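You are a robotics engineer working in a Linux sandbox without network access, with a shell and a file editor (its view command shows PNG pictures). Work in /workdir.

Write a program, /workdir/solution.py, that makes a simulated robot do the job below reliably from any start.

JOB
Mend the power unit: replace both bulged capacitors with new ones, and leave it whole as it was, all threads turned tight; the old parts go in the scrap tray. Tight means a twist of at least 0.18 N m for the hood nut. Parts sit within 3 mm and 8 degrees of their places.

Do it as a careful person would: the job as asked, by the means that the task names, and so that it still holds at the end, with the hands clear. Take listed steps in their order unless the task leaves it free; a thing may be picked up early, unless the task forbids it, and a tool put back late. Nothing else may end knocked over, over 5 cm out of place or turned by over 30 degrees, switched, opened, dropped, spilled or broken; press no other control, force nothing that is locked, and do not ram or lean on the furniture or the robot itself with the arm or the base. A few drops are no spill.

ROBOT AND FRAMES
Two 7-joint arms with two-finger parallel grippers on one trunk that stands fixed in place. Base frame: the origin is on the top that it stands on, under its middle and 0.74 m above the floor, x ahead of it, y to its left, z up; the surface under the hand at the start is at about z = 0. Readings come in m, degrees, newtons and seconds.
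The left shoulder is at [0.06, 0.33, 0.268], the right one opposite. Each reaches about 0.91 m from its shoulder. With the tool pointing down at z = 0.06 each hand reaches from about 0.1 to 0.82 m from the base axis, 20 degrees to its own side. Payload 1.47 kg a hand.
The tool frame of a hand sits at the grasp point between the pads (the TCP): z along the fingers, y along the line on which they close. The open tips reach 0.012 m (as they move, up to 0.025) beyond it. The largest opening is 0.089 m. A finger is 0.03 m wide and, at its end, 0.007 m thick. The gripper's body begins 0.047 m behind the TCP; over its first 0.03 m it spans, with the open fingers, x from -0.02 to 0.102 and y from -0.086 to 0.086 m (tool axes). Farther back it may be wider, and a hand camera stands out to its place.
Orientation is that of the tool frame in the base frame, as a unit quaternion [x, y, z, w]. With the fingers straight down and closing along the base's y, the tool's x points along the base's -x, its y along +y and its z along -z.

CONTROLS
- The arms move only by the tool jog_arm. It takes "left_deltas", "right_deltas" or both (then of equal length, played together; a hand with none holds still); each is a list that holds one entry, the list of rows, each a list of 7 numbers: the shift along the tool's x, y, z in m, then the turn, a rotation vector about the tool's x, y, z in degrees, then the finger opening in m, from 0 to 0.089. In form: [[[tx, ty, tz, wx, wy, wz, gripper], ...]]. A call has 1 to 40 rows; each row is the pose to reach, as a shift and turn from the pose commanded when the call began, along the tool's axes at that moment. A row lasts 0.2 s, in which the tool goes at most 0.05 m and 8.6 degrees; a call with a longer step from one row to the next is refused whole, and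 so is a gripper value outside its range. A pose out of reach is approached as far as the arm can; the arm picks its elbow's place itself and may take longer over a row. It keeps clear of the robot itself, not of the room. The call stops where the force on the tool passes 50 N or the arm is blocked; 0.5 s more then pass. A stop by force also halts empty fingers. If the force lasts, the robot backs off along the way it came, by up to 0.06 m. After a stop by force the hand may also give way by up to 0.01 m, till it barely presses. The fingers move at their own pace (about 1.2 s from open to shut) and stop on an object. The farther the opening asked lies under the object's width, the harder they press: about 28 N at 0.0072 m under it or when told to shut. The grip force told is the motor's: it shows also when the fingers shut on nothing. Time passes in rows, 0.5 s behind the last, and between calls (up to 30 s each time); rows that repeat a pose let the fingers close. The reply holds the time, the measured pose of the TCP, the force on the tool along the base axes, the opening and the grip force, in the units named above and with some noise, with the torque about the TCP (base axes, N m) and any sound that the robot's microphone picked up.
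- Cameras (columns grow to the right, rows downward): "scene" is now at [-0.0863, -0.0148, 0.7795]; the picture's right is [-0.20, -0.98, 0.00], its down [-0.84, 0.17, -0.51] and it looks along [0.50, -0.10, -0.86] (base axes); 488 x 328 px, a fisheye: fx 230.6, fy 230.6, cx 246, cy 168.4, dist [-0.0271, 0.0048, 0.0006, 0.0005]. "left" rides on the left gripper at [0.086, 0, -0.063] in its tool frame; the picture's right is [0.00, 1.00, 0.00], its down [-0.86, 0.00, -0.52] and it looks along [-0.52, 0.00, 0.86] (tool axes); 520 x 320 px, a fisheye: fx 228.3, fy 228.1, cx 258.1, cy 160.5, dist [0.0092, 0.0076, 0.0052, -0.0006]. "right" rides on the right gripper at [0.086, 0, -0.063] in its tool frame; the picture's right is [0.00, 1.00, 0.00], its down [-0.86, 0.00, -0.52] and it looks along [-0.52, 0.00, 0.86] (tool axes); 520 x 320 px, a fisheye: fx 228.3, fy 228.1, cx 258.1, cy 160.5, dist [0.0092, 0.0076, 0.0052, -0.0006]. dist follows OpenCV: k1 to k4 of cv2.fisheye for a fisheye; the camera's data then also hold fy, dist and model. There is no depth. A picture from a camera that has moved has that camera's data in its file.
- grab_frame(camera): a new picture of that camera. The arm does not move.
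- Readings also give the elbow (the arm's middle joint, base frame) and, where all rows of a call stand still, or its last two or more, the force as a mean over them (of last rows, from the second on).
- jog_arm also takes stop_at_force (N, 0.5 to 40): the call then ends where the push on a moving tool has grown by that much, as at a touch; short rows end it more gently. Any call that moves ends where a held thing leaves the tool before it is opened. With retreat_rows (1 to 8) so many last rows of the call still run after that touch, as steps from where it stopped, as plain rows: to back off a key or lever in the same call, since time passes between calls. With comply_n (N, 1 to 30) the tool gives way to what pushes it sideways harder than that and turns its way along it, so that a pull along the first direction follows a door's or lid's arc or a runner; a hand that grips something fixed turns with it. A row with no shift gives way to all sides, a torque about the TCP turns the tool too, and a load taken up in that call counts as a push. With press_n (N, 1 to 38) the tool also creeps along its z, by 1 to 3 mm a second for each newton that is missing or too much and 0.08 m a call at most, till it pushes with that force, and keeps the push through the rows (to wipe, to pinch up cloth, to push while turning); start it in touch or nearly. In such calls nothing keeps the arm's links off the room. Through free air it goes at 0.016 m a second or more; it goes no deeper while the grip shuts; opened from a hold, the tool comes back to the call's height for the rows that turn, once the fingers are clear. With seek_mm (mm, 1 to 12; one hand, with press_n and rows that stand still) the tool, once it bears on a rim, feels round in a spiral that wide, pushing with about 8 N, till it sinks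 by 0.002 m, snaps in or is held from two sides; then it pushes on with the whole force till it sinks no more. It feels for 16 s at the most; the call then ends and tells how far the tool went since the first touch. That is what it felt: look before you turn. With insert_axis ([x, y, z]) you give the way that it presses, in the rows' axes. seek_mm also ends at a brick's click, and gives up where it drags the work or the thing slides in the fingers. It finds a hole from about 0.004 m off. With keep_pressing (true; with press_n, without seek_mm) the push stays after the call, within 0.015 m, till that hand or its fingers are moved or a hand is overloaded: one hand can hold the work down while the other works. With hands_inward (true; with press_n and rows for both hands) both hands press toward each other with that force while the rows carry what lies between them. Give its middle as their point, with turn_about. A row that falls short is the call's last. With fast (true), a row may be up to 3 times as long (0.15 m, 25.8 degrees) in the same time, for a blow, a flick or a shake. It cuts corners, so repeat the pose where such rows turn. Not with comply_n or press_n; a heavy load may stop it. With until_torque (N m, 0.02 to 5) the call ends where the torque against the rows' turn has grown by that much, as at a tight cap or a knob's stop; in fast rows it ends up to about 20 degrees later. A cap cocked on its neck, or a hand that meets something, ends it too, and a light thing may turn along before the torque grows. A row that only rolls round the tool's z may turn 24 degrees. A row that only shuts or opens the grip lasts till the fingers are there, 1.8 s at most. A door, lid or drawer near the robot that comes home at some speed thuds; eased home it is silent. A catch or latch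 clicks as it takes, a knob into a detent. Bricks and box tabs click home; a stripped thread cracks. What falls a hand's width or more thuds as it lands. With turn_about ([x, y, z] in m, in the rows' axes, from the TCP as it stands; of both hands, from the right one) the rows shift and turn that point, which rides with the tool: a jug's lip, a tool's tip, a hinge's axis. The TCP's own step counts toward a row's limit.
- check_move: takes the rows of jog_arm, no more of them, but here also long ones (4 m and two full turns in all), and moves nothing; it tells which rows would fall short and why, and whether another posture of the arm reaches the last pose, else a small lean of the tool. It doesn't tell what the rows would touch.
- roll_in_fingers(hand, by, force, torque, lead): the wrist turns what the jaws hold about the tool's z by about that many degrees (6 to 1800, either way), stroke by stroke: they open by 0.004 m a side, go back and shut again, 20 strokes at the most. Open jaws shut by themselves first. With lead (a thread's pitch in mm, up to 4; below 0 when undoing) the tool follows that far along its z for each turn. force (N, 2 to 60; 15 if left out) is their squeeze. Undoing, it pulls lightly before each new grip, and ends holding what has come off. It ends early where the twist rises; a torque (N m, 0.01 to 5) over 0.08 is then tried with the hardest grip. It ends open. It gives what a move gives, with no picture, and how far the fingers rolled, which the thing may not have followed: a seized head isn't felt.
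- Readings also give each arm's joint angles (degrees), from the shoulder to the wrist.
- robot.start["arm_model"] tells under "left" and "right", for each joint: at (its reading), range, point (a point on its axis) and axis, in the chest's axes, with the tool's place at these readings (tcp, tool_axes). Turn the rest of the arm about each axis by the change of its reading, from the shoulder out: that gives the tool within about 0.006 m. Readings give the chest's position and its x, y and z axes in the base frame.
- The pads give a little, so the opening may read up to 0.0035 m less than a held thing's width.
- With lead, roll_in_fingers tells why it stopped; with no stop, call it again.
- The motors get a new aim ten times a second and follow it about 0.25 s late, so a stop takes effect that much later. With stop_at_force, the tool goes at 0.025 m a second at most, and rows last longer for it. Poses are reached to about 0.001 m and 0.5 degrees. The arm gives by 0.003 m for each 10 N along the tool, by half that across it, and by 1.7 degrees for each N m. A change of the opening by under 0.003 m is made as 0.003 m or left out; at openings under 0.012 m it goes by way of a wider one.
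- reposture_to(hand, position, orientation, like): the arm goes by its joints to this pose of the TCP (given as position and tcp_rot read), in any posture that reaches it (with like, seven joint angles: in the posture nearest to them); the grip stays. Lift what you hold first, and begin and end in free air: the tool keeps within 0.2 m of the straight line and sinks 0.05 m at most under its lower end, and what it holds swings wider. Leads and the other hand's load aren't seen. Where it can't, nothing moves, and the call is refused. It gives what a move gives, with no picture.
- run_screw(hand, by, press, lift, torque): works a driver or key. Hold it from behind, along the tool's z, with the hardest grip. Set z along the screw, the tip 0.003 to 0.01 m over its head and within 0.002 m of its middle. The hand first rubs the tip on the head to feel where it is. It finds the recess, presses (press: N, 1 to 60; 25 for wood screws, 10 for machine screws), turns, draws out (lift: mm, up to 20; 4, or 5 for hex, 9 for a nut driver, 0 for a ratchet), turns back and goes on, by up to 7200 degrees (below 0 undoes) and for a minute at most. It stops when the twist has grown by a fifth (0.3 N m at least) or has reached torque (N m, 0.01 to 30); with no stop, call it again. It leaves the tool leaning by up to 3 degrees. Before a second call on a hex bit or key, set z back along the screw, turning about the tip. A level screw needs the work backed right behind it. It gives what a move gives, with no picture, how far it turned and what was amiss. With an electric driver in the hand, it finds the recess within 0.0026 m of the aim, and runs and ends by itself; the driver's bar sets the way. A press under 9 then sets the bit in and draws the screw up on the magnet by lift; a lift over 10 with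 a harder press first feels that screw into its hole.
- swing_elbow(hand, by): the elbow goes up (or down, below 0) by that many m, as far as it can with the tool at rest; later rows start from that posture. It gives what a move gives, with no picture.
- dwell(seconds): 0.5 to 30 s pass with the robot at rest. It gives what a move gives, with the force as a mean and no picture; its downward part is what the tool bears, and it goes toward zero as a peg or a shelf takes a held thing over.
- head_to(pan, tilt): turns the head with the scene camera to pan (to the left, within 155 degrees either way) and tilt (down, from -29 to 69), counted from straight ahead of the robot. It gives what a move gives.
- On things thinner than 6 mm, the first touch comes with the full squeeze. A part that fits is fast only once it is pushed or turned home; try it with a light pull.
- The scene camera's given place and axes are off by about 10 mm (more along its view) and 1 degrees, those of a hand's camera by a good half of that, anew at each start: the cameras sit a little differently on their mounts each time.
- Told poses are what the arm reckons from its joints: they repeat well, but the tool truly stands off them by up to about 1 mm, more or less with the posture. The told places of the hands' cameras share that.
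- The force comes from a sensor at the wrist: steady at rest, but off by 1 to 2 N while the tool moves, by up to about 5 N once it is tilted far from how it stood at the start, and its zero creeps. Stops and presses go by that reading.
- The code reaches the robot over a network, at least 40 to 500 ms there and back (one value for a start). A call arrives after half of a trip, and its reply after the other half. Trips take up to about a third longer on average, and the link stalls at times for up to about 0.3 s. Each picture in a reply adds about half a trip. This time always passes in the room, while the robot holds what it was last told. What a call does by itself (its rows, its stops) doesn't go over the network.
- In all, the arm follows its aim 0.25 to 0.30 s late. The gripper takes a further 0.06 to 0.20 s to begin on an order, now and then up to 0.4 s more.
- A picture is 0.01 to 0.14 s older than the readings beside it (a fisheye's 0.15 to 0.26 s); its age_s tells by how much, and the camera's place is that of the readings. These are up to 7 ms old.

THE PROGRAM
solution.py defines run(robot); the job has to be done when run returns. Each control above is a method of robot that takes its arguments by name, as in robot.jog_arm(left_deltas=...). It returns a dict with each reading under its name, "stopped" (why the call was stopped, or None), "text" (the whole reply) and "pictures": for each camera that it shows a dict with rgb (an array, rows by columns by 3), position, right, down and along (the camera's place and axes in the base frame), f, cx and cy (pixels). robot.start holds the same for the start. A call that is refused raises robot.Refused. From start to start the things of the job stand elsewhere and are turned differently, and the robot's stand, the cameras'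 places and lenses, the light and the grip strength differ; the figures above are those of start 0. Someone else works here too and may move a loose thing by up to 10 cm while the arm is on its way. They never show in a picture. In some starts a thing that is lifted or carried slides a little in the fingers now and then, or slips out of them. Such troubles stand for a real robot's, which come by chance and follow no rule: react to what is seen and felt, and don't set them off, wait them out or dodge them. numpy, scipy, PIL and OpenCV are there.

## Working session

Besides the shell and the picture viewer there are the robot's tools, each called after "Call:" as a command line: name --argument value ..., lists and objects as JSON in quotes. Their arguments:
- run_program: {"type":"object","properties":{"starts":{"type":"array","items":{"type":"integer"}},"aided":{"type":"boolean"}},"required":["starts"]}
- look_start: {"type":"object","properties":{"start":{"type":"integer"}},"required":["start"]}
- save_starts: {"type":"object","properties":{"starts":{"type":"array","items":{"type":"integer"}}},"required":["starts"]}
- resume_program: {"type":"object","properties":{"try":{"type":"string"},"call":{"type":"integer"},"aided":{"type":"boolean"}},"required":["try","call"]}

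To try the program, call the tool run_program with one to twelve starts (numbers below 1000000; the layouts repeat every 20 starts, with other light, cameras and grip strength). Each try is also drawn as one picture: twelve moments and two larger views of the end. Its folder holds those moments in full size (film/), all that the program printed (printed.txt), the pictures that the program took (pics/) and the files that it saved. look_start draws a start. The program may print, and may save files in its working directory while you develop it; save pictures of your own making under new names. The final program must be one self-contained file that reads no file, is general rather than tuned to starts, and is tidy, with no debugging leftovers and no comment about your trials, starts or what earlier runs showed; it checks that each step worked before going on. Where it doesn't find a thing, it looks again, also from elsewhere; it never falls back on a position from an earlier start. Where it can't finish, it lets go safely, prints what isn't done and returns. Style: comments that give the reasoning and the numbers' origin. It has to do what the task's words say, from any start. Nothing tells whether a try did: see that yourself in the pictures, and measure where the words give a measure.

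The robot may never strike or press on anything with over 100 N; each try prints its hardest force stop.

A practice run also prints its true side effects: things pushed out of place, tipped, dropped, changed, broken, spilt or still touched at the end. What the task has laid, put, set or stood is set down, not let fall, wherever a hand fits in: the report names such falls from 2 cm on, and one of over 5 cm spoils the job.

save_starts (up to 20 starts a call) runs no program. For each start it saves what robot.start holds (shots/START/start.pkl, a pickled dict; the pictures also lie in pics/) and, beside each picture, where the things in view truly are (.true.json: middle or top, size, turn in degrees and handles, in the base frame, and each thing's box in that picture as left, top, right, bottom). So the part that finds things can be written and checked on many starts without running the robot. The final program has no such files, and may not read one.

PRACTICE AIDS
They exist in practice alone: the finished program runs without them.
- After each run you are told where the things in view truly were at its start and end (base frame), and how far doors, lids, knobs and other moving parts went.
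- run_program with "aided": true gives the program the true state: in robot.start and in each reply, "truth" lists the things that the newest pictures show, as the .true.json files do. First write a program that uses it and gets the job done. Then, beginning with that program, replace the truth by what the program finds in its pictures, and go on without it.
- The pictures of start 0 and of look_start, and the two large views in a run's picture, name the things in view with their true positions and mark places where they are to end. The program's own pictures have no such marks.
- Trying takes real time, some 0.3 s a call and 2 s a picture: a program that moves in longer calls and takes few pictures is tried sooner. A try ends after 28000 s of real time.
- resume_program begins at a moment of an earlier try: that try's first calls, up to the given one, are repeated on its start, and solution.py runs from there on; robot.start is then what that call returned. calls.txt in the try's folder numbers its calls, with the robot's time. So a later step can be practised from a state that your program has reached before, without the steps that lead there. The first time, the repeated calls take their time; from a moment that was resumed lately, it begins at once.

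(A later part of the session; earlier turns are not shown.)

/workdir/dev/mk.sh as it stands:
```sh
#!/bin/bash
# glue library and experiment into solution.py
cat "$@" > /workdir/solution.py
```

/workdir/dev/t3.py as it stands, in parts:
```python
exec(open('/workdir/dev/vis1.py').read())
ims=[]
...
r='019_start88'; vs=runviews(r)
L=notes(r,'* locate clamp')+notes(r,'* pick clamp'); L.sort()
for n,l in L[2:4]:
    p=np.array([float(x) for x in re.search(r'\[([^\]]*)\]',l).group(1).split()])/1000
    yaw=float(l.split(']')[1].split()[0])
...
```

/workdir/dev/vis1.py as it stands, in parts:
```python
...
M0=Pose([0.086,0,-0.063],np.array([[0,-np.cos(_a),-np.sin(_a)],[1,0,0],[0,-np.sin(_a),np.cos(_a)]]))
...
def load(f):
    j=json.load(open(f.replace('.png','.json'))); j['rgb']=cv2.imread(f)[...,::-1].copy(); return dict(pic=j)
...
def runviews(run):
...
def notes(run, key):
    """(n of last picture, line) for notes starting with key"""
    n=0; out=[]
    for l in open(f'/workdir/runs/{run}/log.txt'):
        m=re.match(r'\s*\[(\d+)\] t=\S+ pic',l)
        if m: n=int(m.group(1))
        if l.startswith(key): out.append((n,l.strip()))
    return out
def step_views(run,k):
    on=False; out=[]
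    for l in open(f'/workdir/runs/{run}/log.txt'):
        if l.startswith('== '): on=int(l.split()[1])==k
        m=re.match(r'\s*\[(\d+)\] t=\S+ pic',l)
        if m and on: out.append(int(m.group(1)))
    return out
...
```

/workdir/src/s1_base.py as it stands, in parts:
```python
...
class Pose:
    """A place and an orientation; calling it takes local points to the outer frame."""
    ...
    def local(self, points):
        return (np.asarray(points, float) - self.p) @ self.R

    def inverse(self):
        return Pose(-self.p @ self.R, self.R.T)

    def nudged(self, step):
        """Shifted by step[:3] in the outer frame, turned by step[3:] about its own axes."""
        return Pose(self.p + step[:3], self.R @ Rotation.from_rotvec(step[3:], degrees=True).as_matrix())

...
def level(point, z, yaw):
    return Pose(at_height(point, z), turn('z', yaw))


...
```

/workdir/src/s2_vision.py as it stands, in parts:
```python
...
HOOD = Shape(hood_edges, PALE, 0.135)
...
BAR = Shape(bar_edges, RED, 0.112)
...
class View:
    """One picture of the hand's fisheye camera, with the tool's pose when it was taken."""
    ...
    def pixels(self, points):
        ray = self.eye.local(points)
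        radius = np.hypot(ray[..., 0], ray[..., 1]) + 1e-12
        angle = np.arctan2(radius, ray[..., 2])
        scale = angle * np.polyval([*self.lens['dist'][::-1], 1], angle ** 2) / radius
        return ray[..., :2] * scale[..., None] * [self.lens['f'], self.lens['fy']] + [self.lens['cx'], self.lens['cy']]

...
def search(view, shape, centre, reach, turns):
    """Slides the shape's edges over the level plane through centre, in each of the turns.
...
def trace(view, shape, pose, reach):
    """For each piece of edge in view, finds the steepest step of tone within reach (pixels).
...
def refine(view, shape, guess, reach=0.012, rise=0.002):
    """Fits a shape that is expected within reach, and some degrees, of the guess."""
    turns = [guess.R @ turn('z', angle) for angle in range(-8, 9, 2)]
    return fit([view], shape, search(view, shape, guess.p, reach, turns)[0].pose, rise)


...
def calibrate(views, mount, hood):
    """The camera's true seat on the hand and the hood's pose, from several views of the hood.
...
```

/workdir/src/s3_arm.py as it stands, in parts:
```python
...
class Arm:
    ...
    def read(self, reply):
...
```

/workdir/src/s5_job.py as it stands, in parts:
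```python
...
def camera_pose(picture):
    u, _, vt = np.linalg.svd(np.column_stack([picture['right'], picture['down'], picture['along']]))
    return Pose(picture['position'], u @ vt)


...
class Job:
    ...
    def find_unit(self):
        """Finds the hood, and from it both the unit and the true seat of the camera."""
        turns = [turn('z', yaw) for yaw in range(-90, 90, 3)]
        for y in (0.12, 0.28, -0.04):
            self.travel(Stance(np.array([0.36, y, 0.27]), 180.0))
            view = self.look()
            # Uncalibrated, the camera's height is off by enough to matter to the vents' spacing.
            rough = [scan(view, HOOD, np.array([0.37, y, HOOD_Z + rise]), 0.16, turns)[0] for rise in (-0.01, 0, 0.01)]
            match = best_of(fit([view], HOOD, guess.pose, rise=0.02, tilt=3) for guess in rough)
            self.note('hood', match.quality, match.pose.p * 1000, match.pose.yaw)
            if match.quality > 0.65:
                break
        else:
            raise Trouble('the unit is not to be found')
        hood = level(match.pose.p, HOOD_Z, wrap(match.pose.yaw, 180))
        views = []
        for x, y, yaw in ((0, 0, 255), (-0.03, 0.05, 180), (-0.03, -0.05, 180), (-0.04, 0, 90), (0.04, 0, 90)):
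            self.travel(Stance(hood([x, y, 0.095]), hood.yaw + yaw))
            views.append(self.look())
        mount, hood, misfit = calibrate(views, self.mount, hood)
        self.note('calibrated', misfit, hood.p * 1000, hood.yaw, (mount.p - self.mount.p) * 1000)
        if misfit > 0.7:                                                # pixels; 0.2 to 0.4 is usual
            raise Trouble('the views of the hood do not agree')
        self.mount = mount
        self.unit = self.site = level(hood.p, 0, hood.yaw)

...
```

View /workdir/view/a.png

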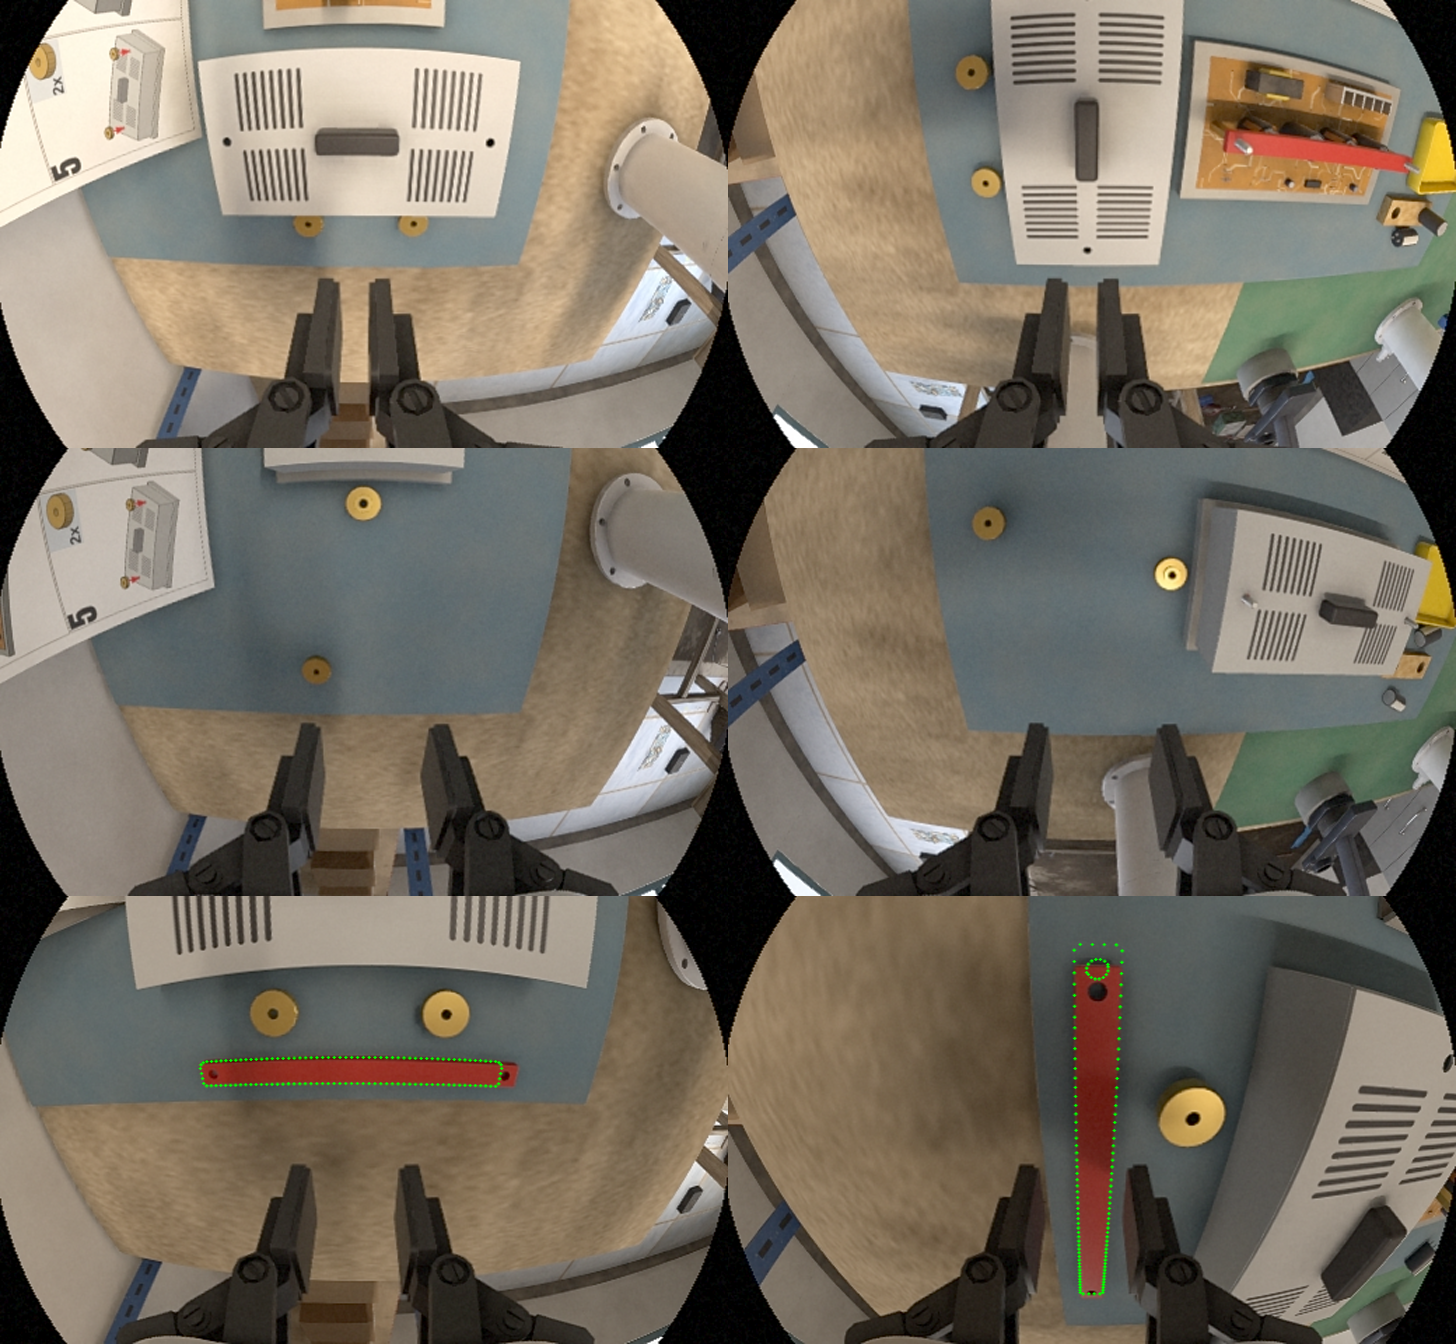

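```bash
cd /workdir; cat > dev/t5.py <<'E'
exec(open('/workdir/dev/vis1.py').read())
from multiprocessing import Pool
def P(l):
    p=np.array([float(x) for x in re.search(r'\[([^\]]*)\]',l).group(1).split()])/1000
    return level(p,p[2],float(l.split(']')[1].split()[0]))
def remount(v,m): return View(v.lens,v.tool,m,v.opening)
def calib2(views,mount,hood,freez=False):
    """direct edge fit"""
    for reach in (2,1.5,1.5):
        vs=[remount(v,mount) for v in views]
        tr=[(v,trace(v,HOOD,hood,reach)) for v in vs]
        def sol(x): return mount.nudged(x[:6]*np.repeat([.001,1],3)), hood.nudged([x[6]/1000,x[7]/1000,0,x[9]*freez,x[10]*freez,x[8]])
        def mis(x):
            s,p=sol(x); out=[x[9:]*1]
            for v,(mid,nor,ln,goal,found,_) in tr:
                v.eye=v.tool@s
                out.append(((v.pixels(p(mid))*nor).sum(1)-goal)*found)
            return np.concatenate(out)
        r=least_squares(mis,np.zeros(11),loss='soft_l1',f_scale=0.3)
        mount,hood=sol(r.x)
    return mount,hood,np.sqrt(np.mean(r.fun**2))
def work(r):
    vs=runviews(r); sv=step_views(r,1); out=[r]
    m0=vs[max(vs)].tool.inverse()@vs[max(vs)].eye
    hood=P(notes(r,'* calibrated')[0][1].replace('calibrated',''))
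    V=[vs[n] for n in sv]
    ms={'5':m0,'6':calibrate(V,m0,hood)[0],'e5':calib2(V[1:],m0,hood)[0],'e6':calib2(V,m0,hood)[0],'e6t':calib2(V,m0,hood,True)[0]}
    ev=sorted(notes(r,'* locate')+notes(r,'* pick')+notes(r,'* REF'))
    for name,m in ms.items():
        d=m0.inverse()@m
        s='  %-4s dp %s drot %s'%(name,(m.p-m0.p)*1000,Rotation.from_matrix(m.R@m0.R.T).as_rotvec(degrees=True))
        for k,(n,l) in enumerate(ev):
            if l.startswith('* REF') and ('hood' in l or 'clamp' in l) and ev[k-1][1].startswith('* pick'):
                shape=HOOD if 'hood' in l else BAR
                pose=P(ev[k-1][1]); zs=[0.077,0.059] if shape is HOOD else [0.075,0.016]
                pose.p[2]=min(zs,key=lambda z:abs(z-pose.p[2]))
                a,b,c=[remount(vs[q],m) for q in (ev[k-2][0],ev[k-1][0],n)]
                f=[refine(v,shape,pose,rise=0).pose for v in (a,b,c)]
                s+=' | %s %s %s'%(l[6],*[np.round((c.tool.local(g.p)-c.tool.local(f[0].p))[:2]*1000,1) for g in f[1:]])
        out.append(s)
    return '\n'.join(out)
with Pool(6) as p:
    for o in p.map(work,['019_start%d'%k for k in (82,85,88,91,83,89)]): print(o)
E
nproc; time python3 dev/t5.py
```

```text
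2
019_start82
  5    dp [0. 0. 0.] drot [0. 0. 0.] | h [0.7 0.5] [ 0.6 -0.6] | c [-0.4  0.6] [-0.3  0.2] | c [0.4 0.6] [-0.  -0.1] | h [-0.6  0.6] [-0.8  0.9]
  6    dp [-0.13 -0.07 -0.04] drot [-0.02  0.04 -0.01] | h [0.7 0.5] [ 0.5 -0.6] | c [-0.4  0.6] [-0.4  0.2] | c [0.4 0.6] [-0.  -0.1] | h [-0.6  0.6] [-0.8  0.8]
  e5   dp [-0.18  0.09 -0.09] drot [0.02 0.04 0.  ] | h [0.7 0.5] [ 0.5 -0.6] | c [-0.4  0.6] [-0.4  0.2] | c [0.3 0.7] [-0.1  0.1] | h [-0.6  0.7] [-0.9  1. ]
  e6   dp [-0.28  0.04 -0.13] drot [ 0.    0.08 -0.  ] | h [0.7 0.5] [ 0.5 -0.6] | c [-0.4  0.6] [-0.4  0.2] | c [0.3 0.6] [-0.1  0. ] | h [-0.6  0.7] [-0.9  1. ]
  e6t  dp [-0.32  0.02 -0.14] drot [-0.01  0.09 -0.  ] | h [0.7 0.5] [ 0.5 -0.6] | c [-0.4  0.6] [-0.5  0.2] | c [0.3 0.6] [-0.2 -0. ] | h [-0.6  0.7] [-0.9  1. ]
019_start85
  5    dp [0. 0. 0.] drot [0. 0. 0.] | h [ 0.5 -0.1] [0.2 0.9] | c [-0.3  0. ] [-0.4  0.9] | c [-0.1  0.7] [-0.5 -0.1] | h [0.  0.1] [-0.3 -0.7]
  6    dp [ 0.27 -0.1   0.18] drot [-0.01 -0.1  -0.03] | h [ 0.5 -0.1] [0.3 0.9] | c [-0.1  0. ] [-0.   0.9] | c [-0.   0.7] [-0.4 -0. ] | h [0.1 0. ] [-0.1 -0.7]
  e5   dp [-0.15  0.12 -0.15] drot [0.03 0.05 0.01] | h [ 0.5 -0. ] [0.2 0.9] | c [-0.2  0. ] [-0.2  0.9] | c [-0.1  0.8] [-0.5  0. ] | h [-0.   0.1] [-0.3 -0.6]
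  e6   dp [ 0.12 -0.02  0.04] drot [-0.   -0.05 -0.02] | h [ 0.5 -0.1] [0.3 0.9] | c [-0.1  0. ] [-0.1  0.9] | c [-0.   0.8] [-0.4  0. ] | h [0.  0.1] [-0.2 -0.6]
  e6t  dp [0.11 0.06 0.04] drot [ 0.02 -0.05 -0.02] | h [ 0.5 -0.1] [0.3 0.9] | c [-0.2  0. ] [-0.   0.9] | c [-0.1  0.8] [-0.4  0.1] | h [0.  0.1] [-0.2 -0.6]
019_start88
  5    dp [0. 0. 0.] drot [0. 0. 0.] | h [-0.  -0.1] [0.1 0.3] | c [-1.3  0.3] [-1.3  0.2] | c [-1.4  0.2] [-1.3  1.5] | h [0.3 0.1] [0.  0.9] | h [0.4 0.3] [0.2 0.6] | h [-0.5 -0.3] [-0.3  0.6]
  6    dp [-0.05 -0.1  -0.01] drot [-0.03  0.02 -0.01] | h [-0.1 -0.1] [0.  0.3] | c [-1.3  0.3] [-1.3  0.2] | c [-1.4  0.1] [-1.3  1.4] | h [0.3 0.1] [0.  0.9] | h [0.4 0.3] [0.2 0.6] | h [-0.5 -0.4] [-0.4  0.5]
  e5   dp [-0.16  0.12 -0.12] drot [ 0.03  0.04 -0.01] | h [-0.1 -0.1] [0.  0.3] | c [-1.2  0.4] [-1.3  0.3] | c [-1.5  0.3] [-1.4  1.6] | h [0.2 0.3] [-0.   1.1] | h [0.4 0.3] [0.1 0.6] | h [-0.6 -0.2] [-0.4  0.7]
  e6   dp [-0.21 -0.05 -0.13] drot [-0.01  0.06 -0.03] | h [-0.1 -0.1] [-0.   0.3] | c [-1.3  0.4] [-1.4  0.2] | c [-1.4  0.3] [-1.4  1.6] | h [0.3 0.2] [-0.  1.] | h [0.4 0.3] [0.1 0.6] | h [-0.6 -0.2] [-0.4  0.7]
  e6t  dp [-0.24 -0.02 -0.14] drot [-0.01  0.06 -0.03] | h [-0.1 -0.1] [-0.   0.3] | c [-1.4  0.4] [-1.4  0.3] | c [-1.5  0.3] [-1.4  1.6] | h [0.2 0.2] [-0.1  1. ] | h [0.4 0.3] [0.1 0.6] | h [-0.6 -0.2] [-0.4  0.7]
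019_start91
  5    dp [0. 0. 0.] drot [0. 0. 0.] | h [ 0. -0.] [-0.2 -0.2] | c [-0.8 -0.1] [-1.1 -0.5] | c [-0.4  0.8] [-0.7  2.4] | c [-0.2  0.4] [-0.9  1.4] | h [ 0.1 -0.4] [-0.   1.5]
  6    dp [ 0.07 -0.19  0.05] drot [-0.06 -0.02 -0.  ] | h [ 0. -0.] [-0.2 -0.3] | c [-0.8 -0.2] [-1.1 -0.5] | c [-0.3  0.8] [-0.6  2.3] | c [-0.1  0.4] [-0.7  1.3] | h [ 0.1 -0.5] [0.  1.4]
  e5   dp [-0.13 -0.05 -0.09] drot [-0.01  0.04 -0.01] | h [-0. -0.] [-0.3 -0.3] | c [-0.8 -0.1] [-1.2 -0.5] | c [-0.4  0.8] [-0.7  2.4] | c [-0.2  0.4] [-0.9  1.4] | h [ 0.1 -0.4] [-0.1  1.5]
  e6   dp [ 0.01 -0.33  0.01] drot [-0.1  -0.01 -0.03] | h [ 0.  -0.1] [-0.2 -0.4] | c [-0.8 -0.2] [-1.1 -0.6] | c [-0.2  0.8] [-0.5  2.3] | c [-0.1  0.4] [-0.7  1.3] | h [ 0.1 -0.5] [0.  1.4]
  e6t  dp [-0.03 -0.33  0.01] drot [-0.1   0.   -0.02] | h [ 0.  -0.1] [-0.2 -0.4] | c [-0.8 -0.2] [-1.1 -0.6] | c [-0.3  0.8] [-0.6  2.3] | c [-0.1  0.4] [-0.7  1.3] | h [ 0.1 -0.5] [-0.   1.4]
019_start83
  5    dp [0. 0. 0.] drot [0. 0. 0.] | h [-0.2  0.2] [-0.1  0.8] | c [-1.  -0.2] [-0.6  0.8]
  6    dp [0.07 0.06 0.07] drot [ 0.02 -0.03  0.01] | h [-0.2  0.2] [-0.1  0.8] | c [-1.  -0.2] [-0.6  0.8]
  e5   dp [-0.17 -0.03 -0.13] drot [ 0.    0.05 -0.02] | h [-0.2  0.2] [-0.2  0.8] | c [-1.1 -0.2] [-0.7  0.8]
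  e6   dp [-0.06  0.04 -0.04] drot [ 0.02  0.01 -0.02] | h [-0.2  0.2] [-0.1  0.8] | c [-1.  -0.2] [-0.6  0.9]
  e6t  dp [-0.07  0.15 -0.05] drot [0.05 0.01 0.  ] | h [-0.2  0.2] [-0.1  0.9] | c [-1.  -0.1] [-0.6  0.9]
019_start89
  5    dp [0. 0. 0.] drot [0. 0. 0.] | h [ 0. -0.] [-0.  1.] | h [-0.   0.2] [-0.1  1.1] | c [-0.7  0.1] [-0.9  0.1]
  6    dp [ 0.01 -0.18  0.03] drot [-0.05 -0.01 -0.03] | h [ 0.  -0.1] [-0.   0.9] | h [-0.   0.1] [-0.1  1.1] | c [-0.8  0. ] [-0.9 -0. ]
  e5   dp [-0.13 -0.02 -0.1 ] drot [-0.01  0.04 -0.  ] | h [ 0. -0.] [-0.1  1. ] | h [-0.1  0.1] [-0.2  1.1] | c [-0.8  0.1] [-1.  0.]
  e6   dp [-0.08 -0.27 -0.05] drot [-0.07  0.02 -0.04] | h [ 0.  -0.1] [-0.1  0.9] | h [-0.   0.1] [-0.1  1.1] | c [-0.8  0. ] [-1. -0.]
  e6t  dp [-0.09 -0.22 -0.05] drot [-0.06  0.02 -0.04] | h [ 0.  -0.1] [-0.1  0.9] | h [-0.   0.1] [-0.1  1.1] | c [-0.8  0. ] [-1. -0.]
real	0m46.565s
user	1m25.722s
sys	0m3.084s
```

```bash
cd /workdir; cat > dev/t3.py <<'E'
exec(open('/workdir/dev/vis1.py').read())
for k in (80,82,85,91,88,83):
    r=f'019_start{k}'; vs=runviews(r); last=None; out=[]
    for l in open(f'/workdir/runs/{r}/log.txt'):
        m=re.search(r' p=\[([^\]]*)\]',l)
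        if m: last=np.array([float(x) for x in m.group(1).split()])/1000
        m=re.match(r'\s*\[(\d+)\] t=\S+ pic',l)
        if m and int(m.group(1)) in vs:
            v=vs[int(m.group(1))]; out.append(v.tool.local(last)*1000)
    out=np.array(out); print(k,out.mean(0),out.std(0))
    j=json.load(open(f'/workdir/runs/{r}/pics/000_left.json')); print({a:j[a] for a in ('position','right','down','along')})
for k in range(0,20):
    s=pickle.load(open(f'/workdir/shots/{k}/start.pkl','rb'))
    P=Pose(s['left_position'],Rotation.from_quat(s['left_tcp_rot']).as_matrix())
    m=P.inverse()@camera_pose(s['pictures']['left'])
    print(k,m.p*1000,Rotation.from_matrix(m.R@M0.R.T).as_rotvec(degrees=True),s['left_tcp_rot'])
E
python3 dev/t3.py
```

```text
80 [1.56 0.01 0.53] [0.38 0.78 0.15]
{'position': [0.3437, 0.1693, 0.3281], 'right': [0.003, 1.0, 0.0053], 'down': [0.8577, -0.0053, 0.5142], 'along': [0.5142, 0.003, -0.8577]}
82 [-1.24  1.32  0.12] [0.45 0.42 0.19]
{'position': [0.3045, 0.2497, 0.357], 'right': [0.0008, 1.0, 0.0016], 'down': [0.856, -0.0015, 0.5169], 'along': [0.5169, 0.0009, -0.856]}
85 [ 1.27  0.05 -0.1 ] [0.28 0.59 0.14]
{'position': [0.3066, 0.2446, 0.3765], 'right': [-0.0007, 1.0, 0.0024], 'down': [0.8549, -0.0006, 0.5189], 'along': [0.5189, 0.0023, -0.8549]}
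91 [-1.28 -0.7   0.05] [0.33 0.5  0.15]
{'position': [0.2947, 0.2625, 0.3654], 'right': [-0.0026, 1.0, -0.0002], 'down': [0.8557, 0.0023, 0.5174], 'along': [0.5174, 0.0012, -0.8557]}
88 [-0.43 -0.73  0.13] [0.41 0.27 0.17]
{'position': [0.3224, 0.3431, 0.3372], 'right': [0.0, 1.0, 0.0005], 'down': [0.8561, -0.0003, 0.5168], 'along': [0.5168, 0.0004, -0.8561]}
83 [ 1.15 -0.2   0.09] [0.28 0.51 0.15]
{'position': [0.3217, 0.2177, 0.3647], 'right': [-0.0003, 1.0, 0.0009], 'down': [0.8556, -0.0002, 0.5177], 'along': [0.5177, 0.001, -0.8556]}
0 [ 86.4   0.9 -63.7] [0.05 0.05 0.02] [0.0, 1.0, 0.0, 0.0]
1 [ 85.7   0.5 -63.6] [-0.11  0.09  0.02] [0.0, 1.0, 0.0, 0.0]
2 [ 86.97  -0.15 -63.67] [-0.08  0.07  0.06] [0.0, 1.0, -0.002, 0.001]
3 [ 85.93  -0.83 -63.33] [-0.12 -0.07 -0.06] [0.001, 1.0, -0.002, -0.001]
4 [ 86.6    0.43 -63.7 ] [ 0.08  0.02 -0.04] [0.001, 1.0, 0.0, 0.0]
5 [ 85.9   -0.97 -63.6 ] [ 0.02  0.08 -0.09] [0.001, 1.0, 0.0, 0.0]
6 [ 85.9   1.  -63.9] [0.04 0.03 0.04] [0.0, 1.0, 0.0, 0.0]
7 [ 86.9   0.6 -63.8] [ 0.06  0.02 -0.02] [0.0, 1.0, 0.0, 0.0]
8 [ 87.13   0.7  -63.83] [ 0.04  0.01 -0.08] [0.0, 1.0, 0.0, -0.001]
9 [ 86.7   -1.03 -63.8 ] [0.07 0.06 0.06] [-0.001, 1.0, 0.0, 0.0]
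10 [ 86.67  -0.7  -63.57] [ 0.03  0.09 -0.01] [0.0, 1.0, 0.0, 0.001]
11 [ 85.5   1.1 -63.8] [0.01 0.09 0.01] [0.0, 1.0, 0.0, 0.0]
12 [ 85.33  -0.77 -63.63] [-0.02 -0.03 -0.01] [0.001, 1.0, 0.0, -0.001]
13 [ 85.33   0.03 -64.03] [ 0.12 -0.03  0.01] [0.0, 1.0, 0.001, -0.001]
14 [ 85.2  -0.9 -63. ] [ 0.02 -0.03  0.06] [0.0, 1.0, 0.0, 0.0]
15 [ 85.9  -1.2 -63.9] [0.09 0.02 0.01] [-0.001, 1.0, 0.001, 0.0]
16 [ 87.   -0.3 -63.6] [ 0.06 -0.01 -0.08] [-0.001, 1.0, 0.001, 0.0]
17 [ 85.83  -0.8  -63.43] [ 0.05 -0.07 -0.11] [0.0, 1.0, 0.0, -0.001]
18 [ 86.7   0.5 -63.5] [ 0.   -0.09  0.08] [0.0, 1.0, 0.0, 0.0]
19 [ 85.57   0.57 -63.77] [0.02 0.14 0.1 ] [-0.001, 1.0, 0.0, 0.001]
```

```bash
cd /workdir; ls; wc -l src/*; cat mk.sh; cat src/s1_base.py
```

```text
dev
mk.sh
pics
runs
shots
solution.py
src
src_bak1
src_bak2
start0
view
    1 src/d_all.py
    1 src/d_open.py
    9 src/d_spare.py
   46 src/d_x.py
   79 src/hooks.py
   96 src/s1_base.py
  420 src/s2_vision.py
  171 src/s3_arm.py
   87 src/s4_hand.py
  935 src/s5_job.py
 1845 total
#!/bin/bash
# usage: mk.sh driver.py [run step]
cd /workdir/src
cat s1_base.py s2_vision.py s3_arm.py s4_hand.py s5_job.py hooks.py "$1" > ../solution.py
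if [ -n "$2" ]; then
  L=$(grep "^{'step': $3," ../runs/$2/states.txt | tail -1); echo "STATE = $L" >> ../solution.py; echo "$L" | cut -c1-30
fi
python3 -c "import ast;ast.parse(open('/workdir/solution.py').read())"
"""Mend the power unit: swap its two bulged capacitors for the spares and close it again.

The left hand does the work and its camera does the seeing.  Lengths are in m, angles in
degrees, forces in N.  Sizes of parts were measured in rectified pictures and by touch.
"""
from collections import namedtuple

import cv2
import numpy as np
from scipy.optimize import least_squares
from scipy.spatial.transform import Rotation

# ---------------------------------------------------------------------------- the parts

MAT_Z = 0.008                    # top of the job board; the table round it is at 0
BASE_Z = 0.025                   # rim of the unit's base
BOARD_Z = 0.026                  # circuit board, on which the capacitors and the hood stand
BAR_Z = 0.075                    # top of the clamp bar in its place
HOOD_Z = 0.077                   # top of the hood in its place
STUD_Z = 0.092                   # tips of the two studs
HOLDER_Z = 0.024                 # top of the wooden holder for spares
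TRAY_Z, TRAY_FLOOR_Z = 0.032, 0.012
STUDS = (0.098, -0.098)          # along the unit from its middle, like the sockets
SOCKETS = (-0.066, -0.022, 0.022, 0.066)
HOLES = (-0.035, 0.035)          # along the holder from its middle
CAP_R, CAP_H, PIN_H = 0.0125, 0.040, 0.007
STRIPE = 27.5                    # the pale polarity stripe spans this angle to either side
NUT_R, NUT_H, PITCH = 0.013, 0.013, 0.001
DISC_H = 0.010                   # of a nut's knurled disc; the rest of its height is a collar below
BAR_H, HOOD_H = 0.008, 0.051
REACH_OF_TIPS = 0.025            # of the fingers beyond the grasp point, at the openings used here


def finger_thickness(up):
    """Of a finger with its links, that far up from its tip."""
    return np.interp(up, [0, 0.015, 0.035, 0.045, 0.06], [0.007, 0.010, 0.012, 0.025, 0.040])


# ---------------------------------------------------------------------------- geometry

def turn(axis, degrees):
    return Rotation.from_euler(axis, degrees, degrees=True).as_matrix()


def wrap(degrees, period=360):
    return (degrees + period / 2) % period - period / 2


def heading(vector):
    return np.degrees(np.arctan2(vector[1], vector[0]))


def apart(a, b):
    """Distance on the level."""
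    return np.hypot(a[0] - b[0], a[1] - b[1])


def at_height(point, z):
    return np.array([point[0], point[1], z])


class Pose:
    """A place and an orientation; calling it takes local points to the outer frame."""

    def __init__(self, p=(0, 0, 0), R=np.eye(3)):
        self.p, self.R = np.array(p, float), R

    def __call__(self, points):
        return self.p + np.asarray(points, float) @ self.R.T

    def __matmul__(self, other):
        return Pose(self(other.p), self.R @ other.R)

    def local(self, points):
        return (np.asarray(points, float) - self.p) @ self.R

    def inverse(self):
        return Pose(-self.p @ self.R, self.R.T)

    def nudged(self, step):
        """Shifted by step[:3] in the outer frame, turned by step[3:] about its own axes."""
        return Pose(self.p + step[:3], self.R @ Rotation.from_rotvec(step[3:], degrees=True).as_matrix())

    @property
    def yaw(self):
        return heading(self.R[:, 0])


def level(point, z, yaw):
    return Pose(at_height(point, z), turn('z', yaw))


def turned_to(pose, yaw):
    """Turned about its own z, which is taken to be near upright."""
    return pose @ Pose(R=turn('z', yaw - pose.yaw))
```

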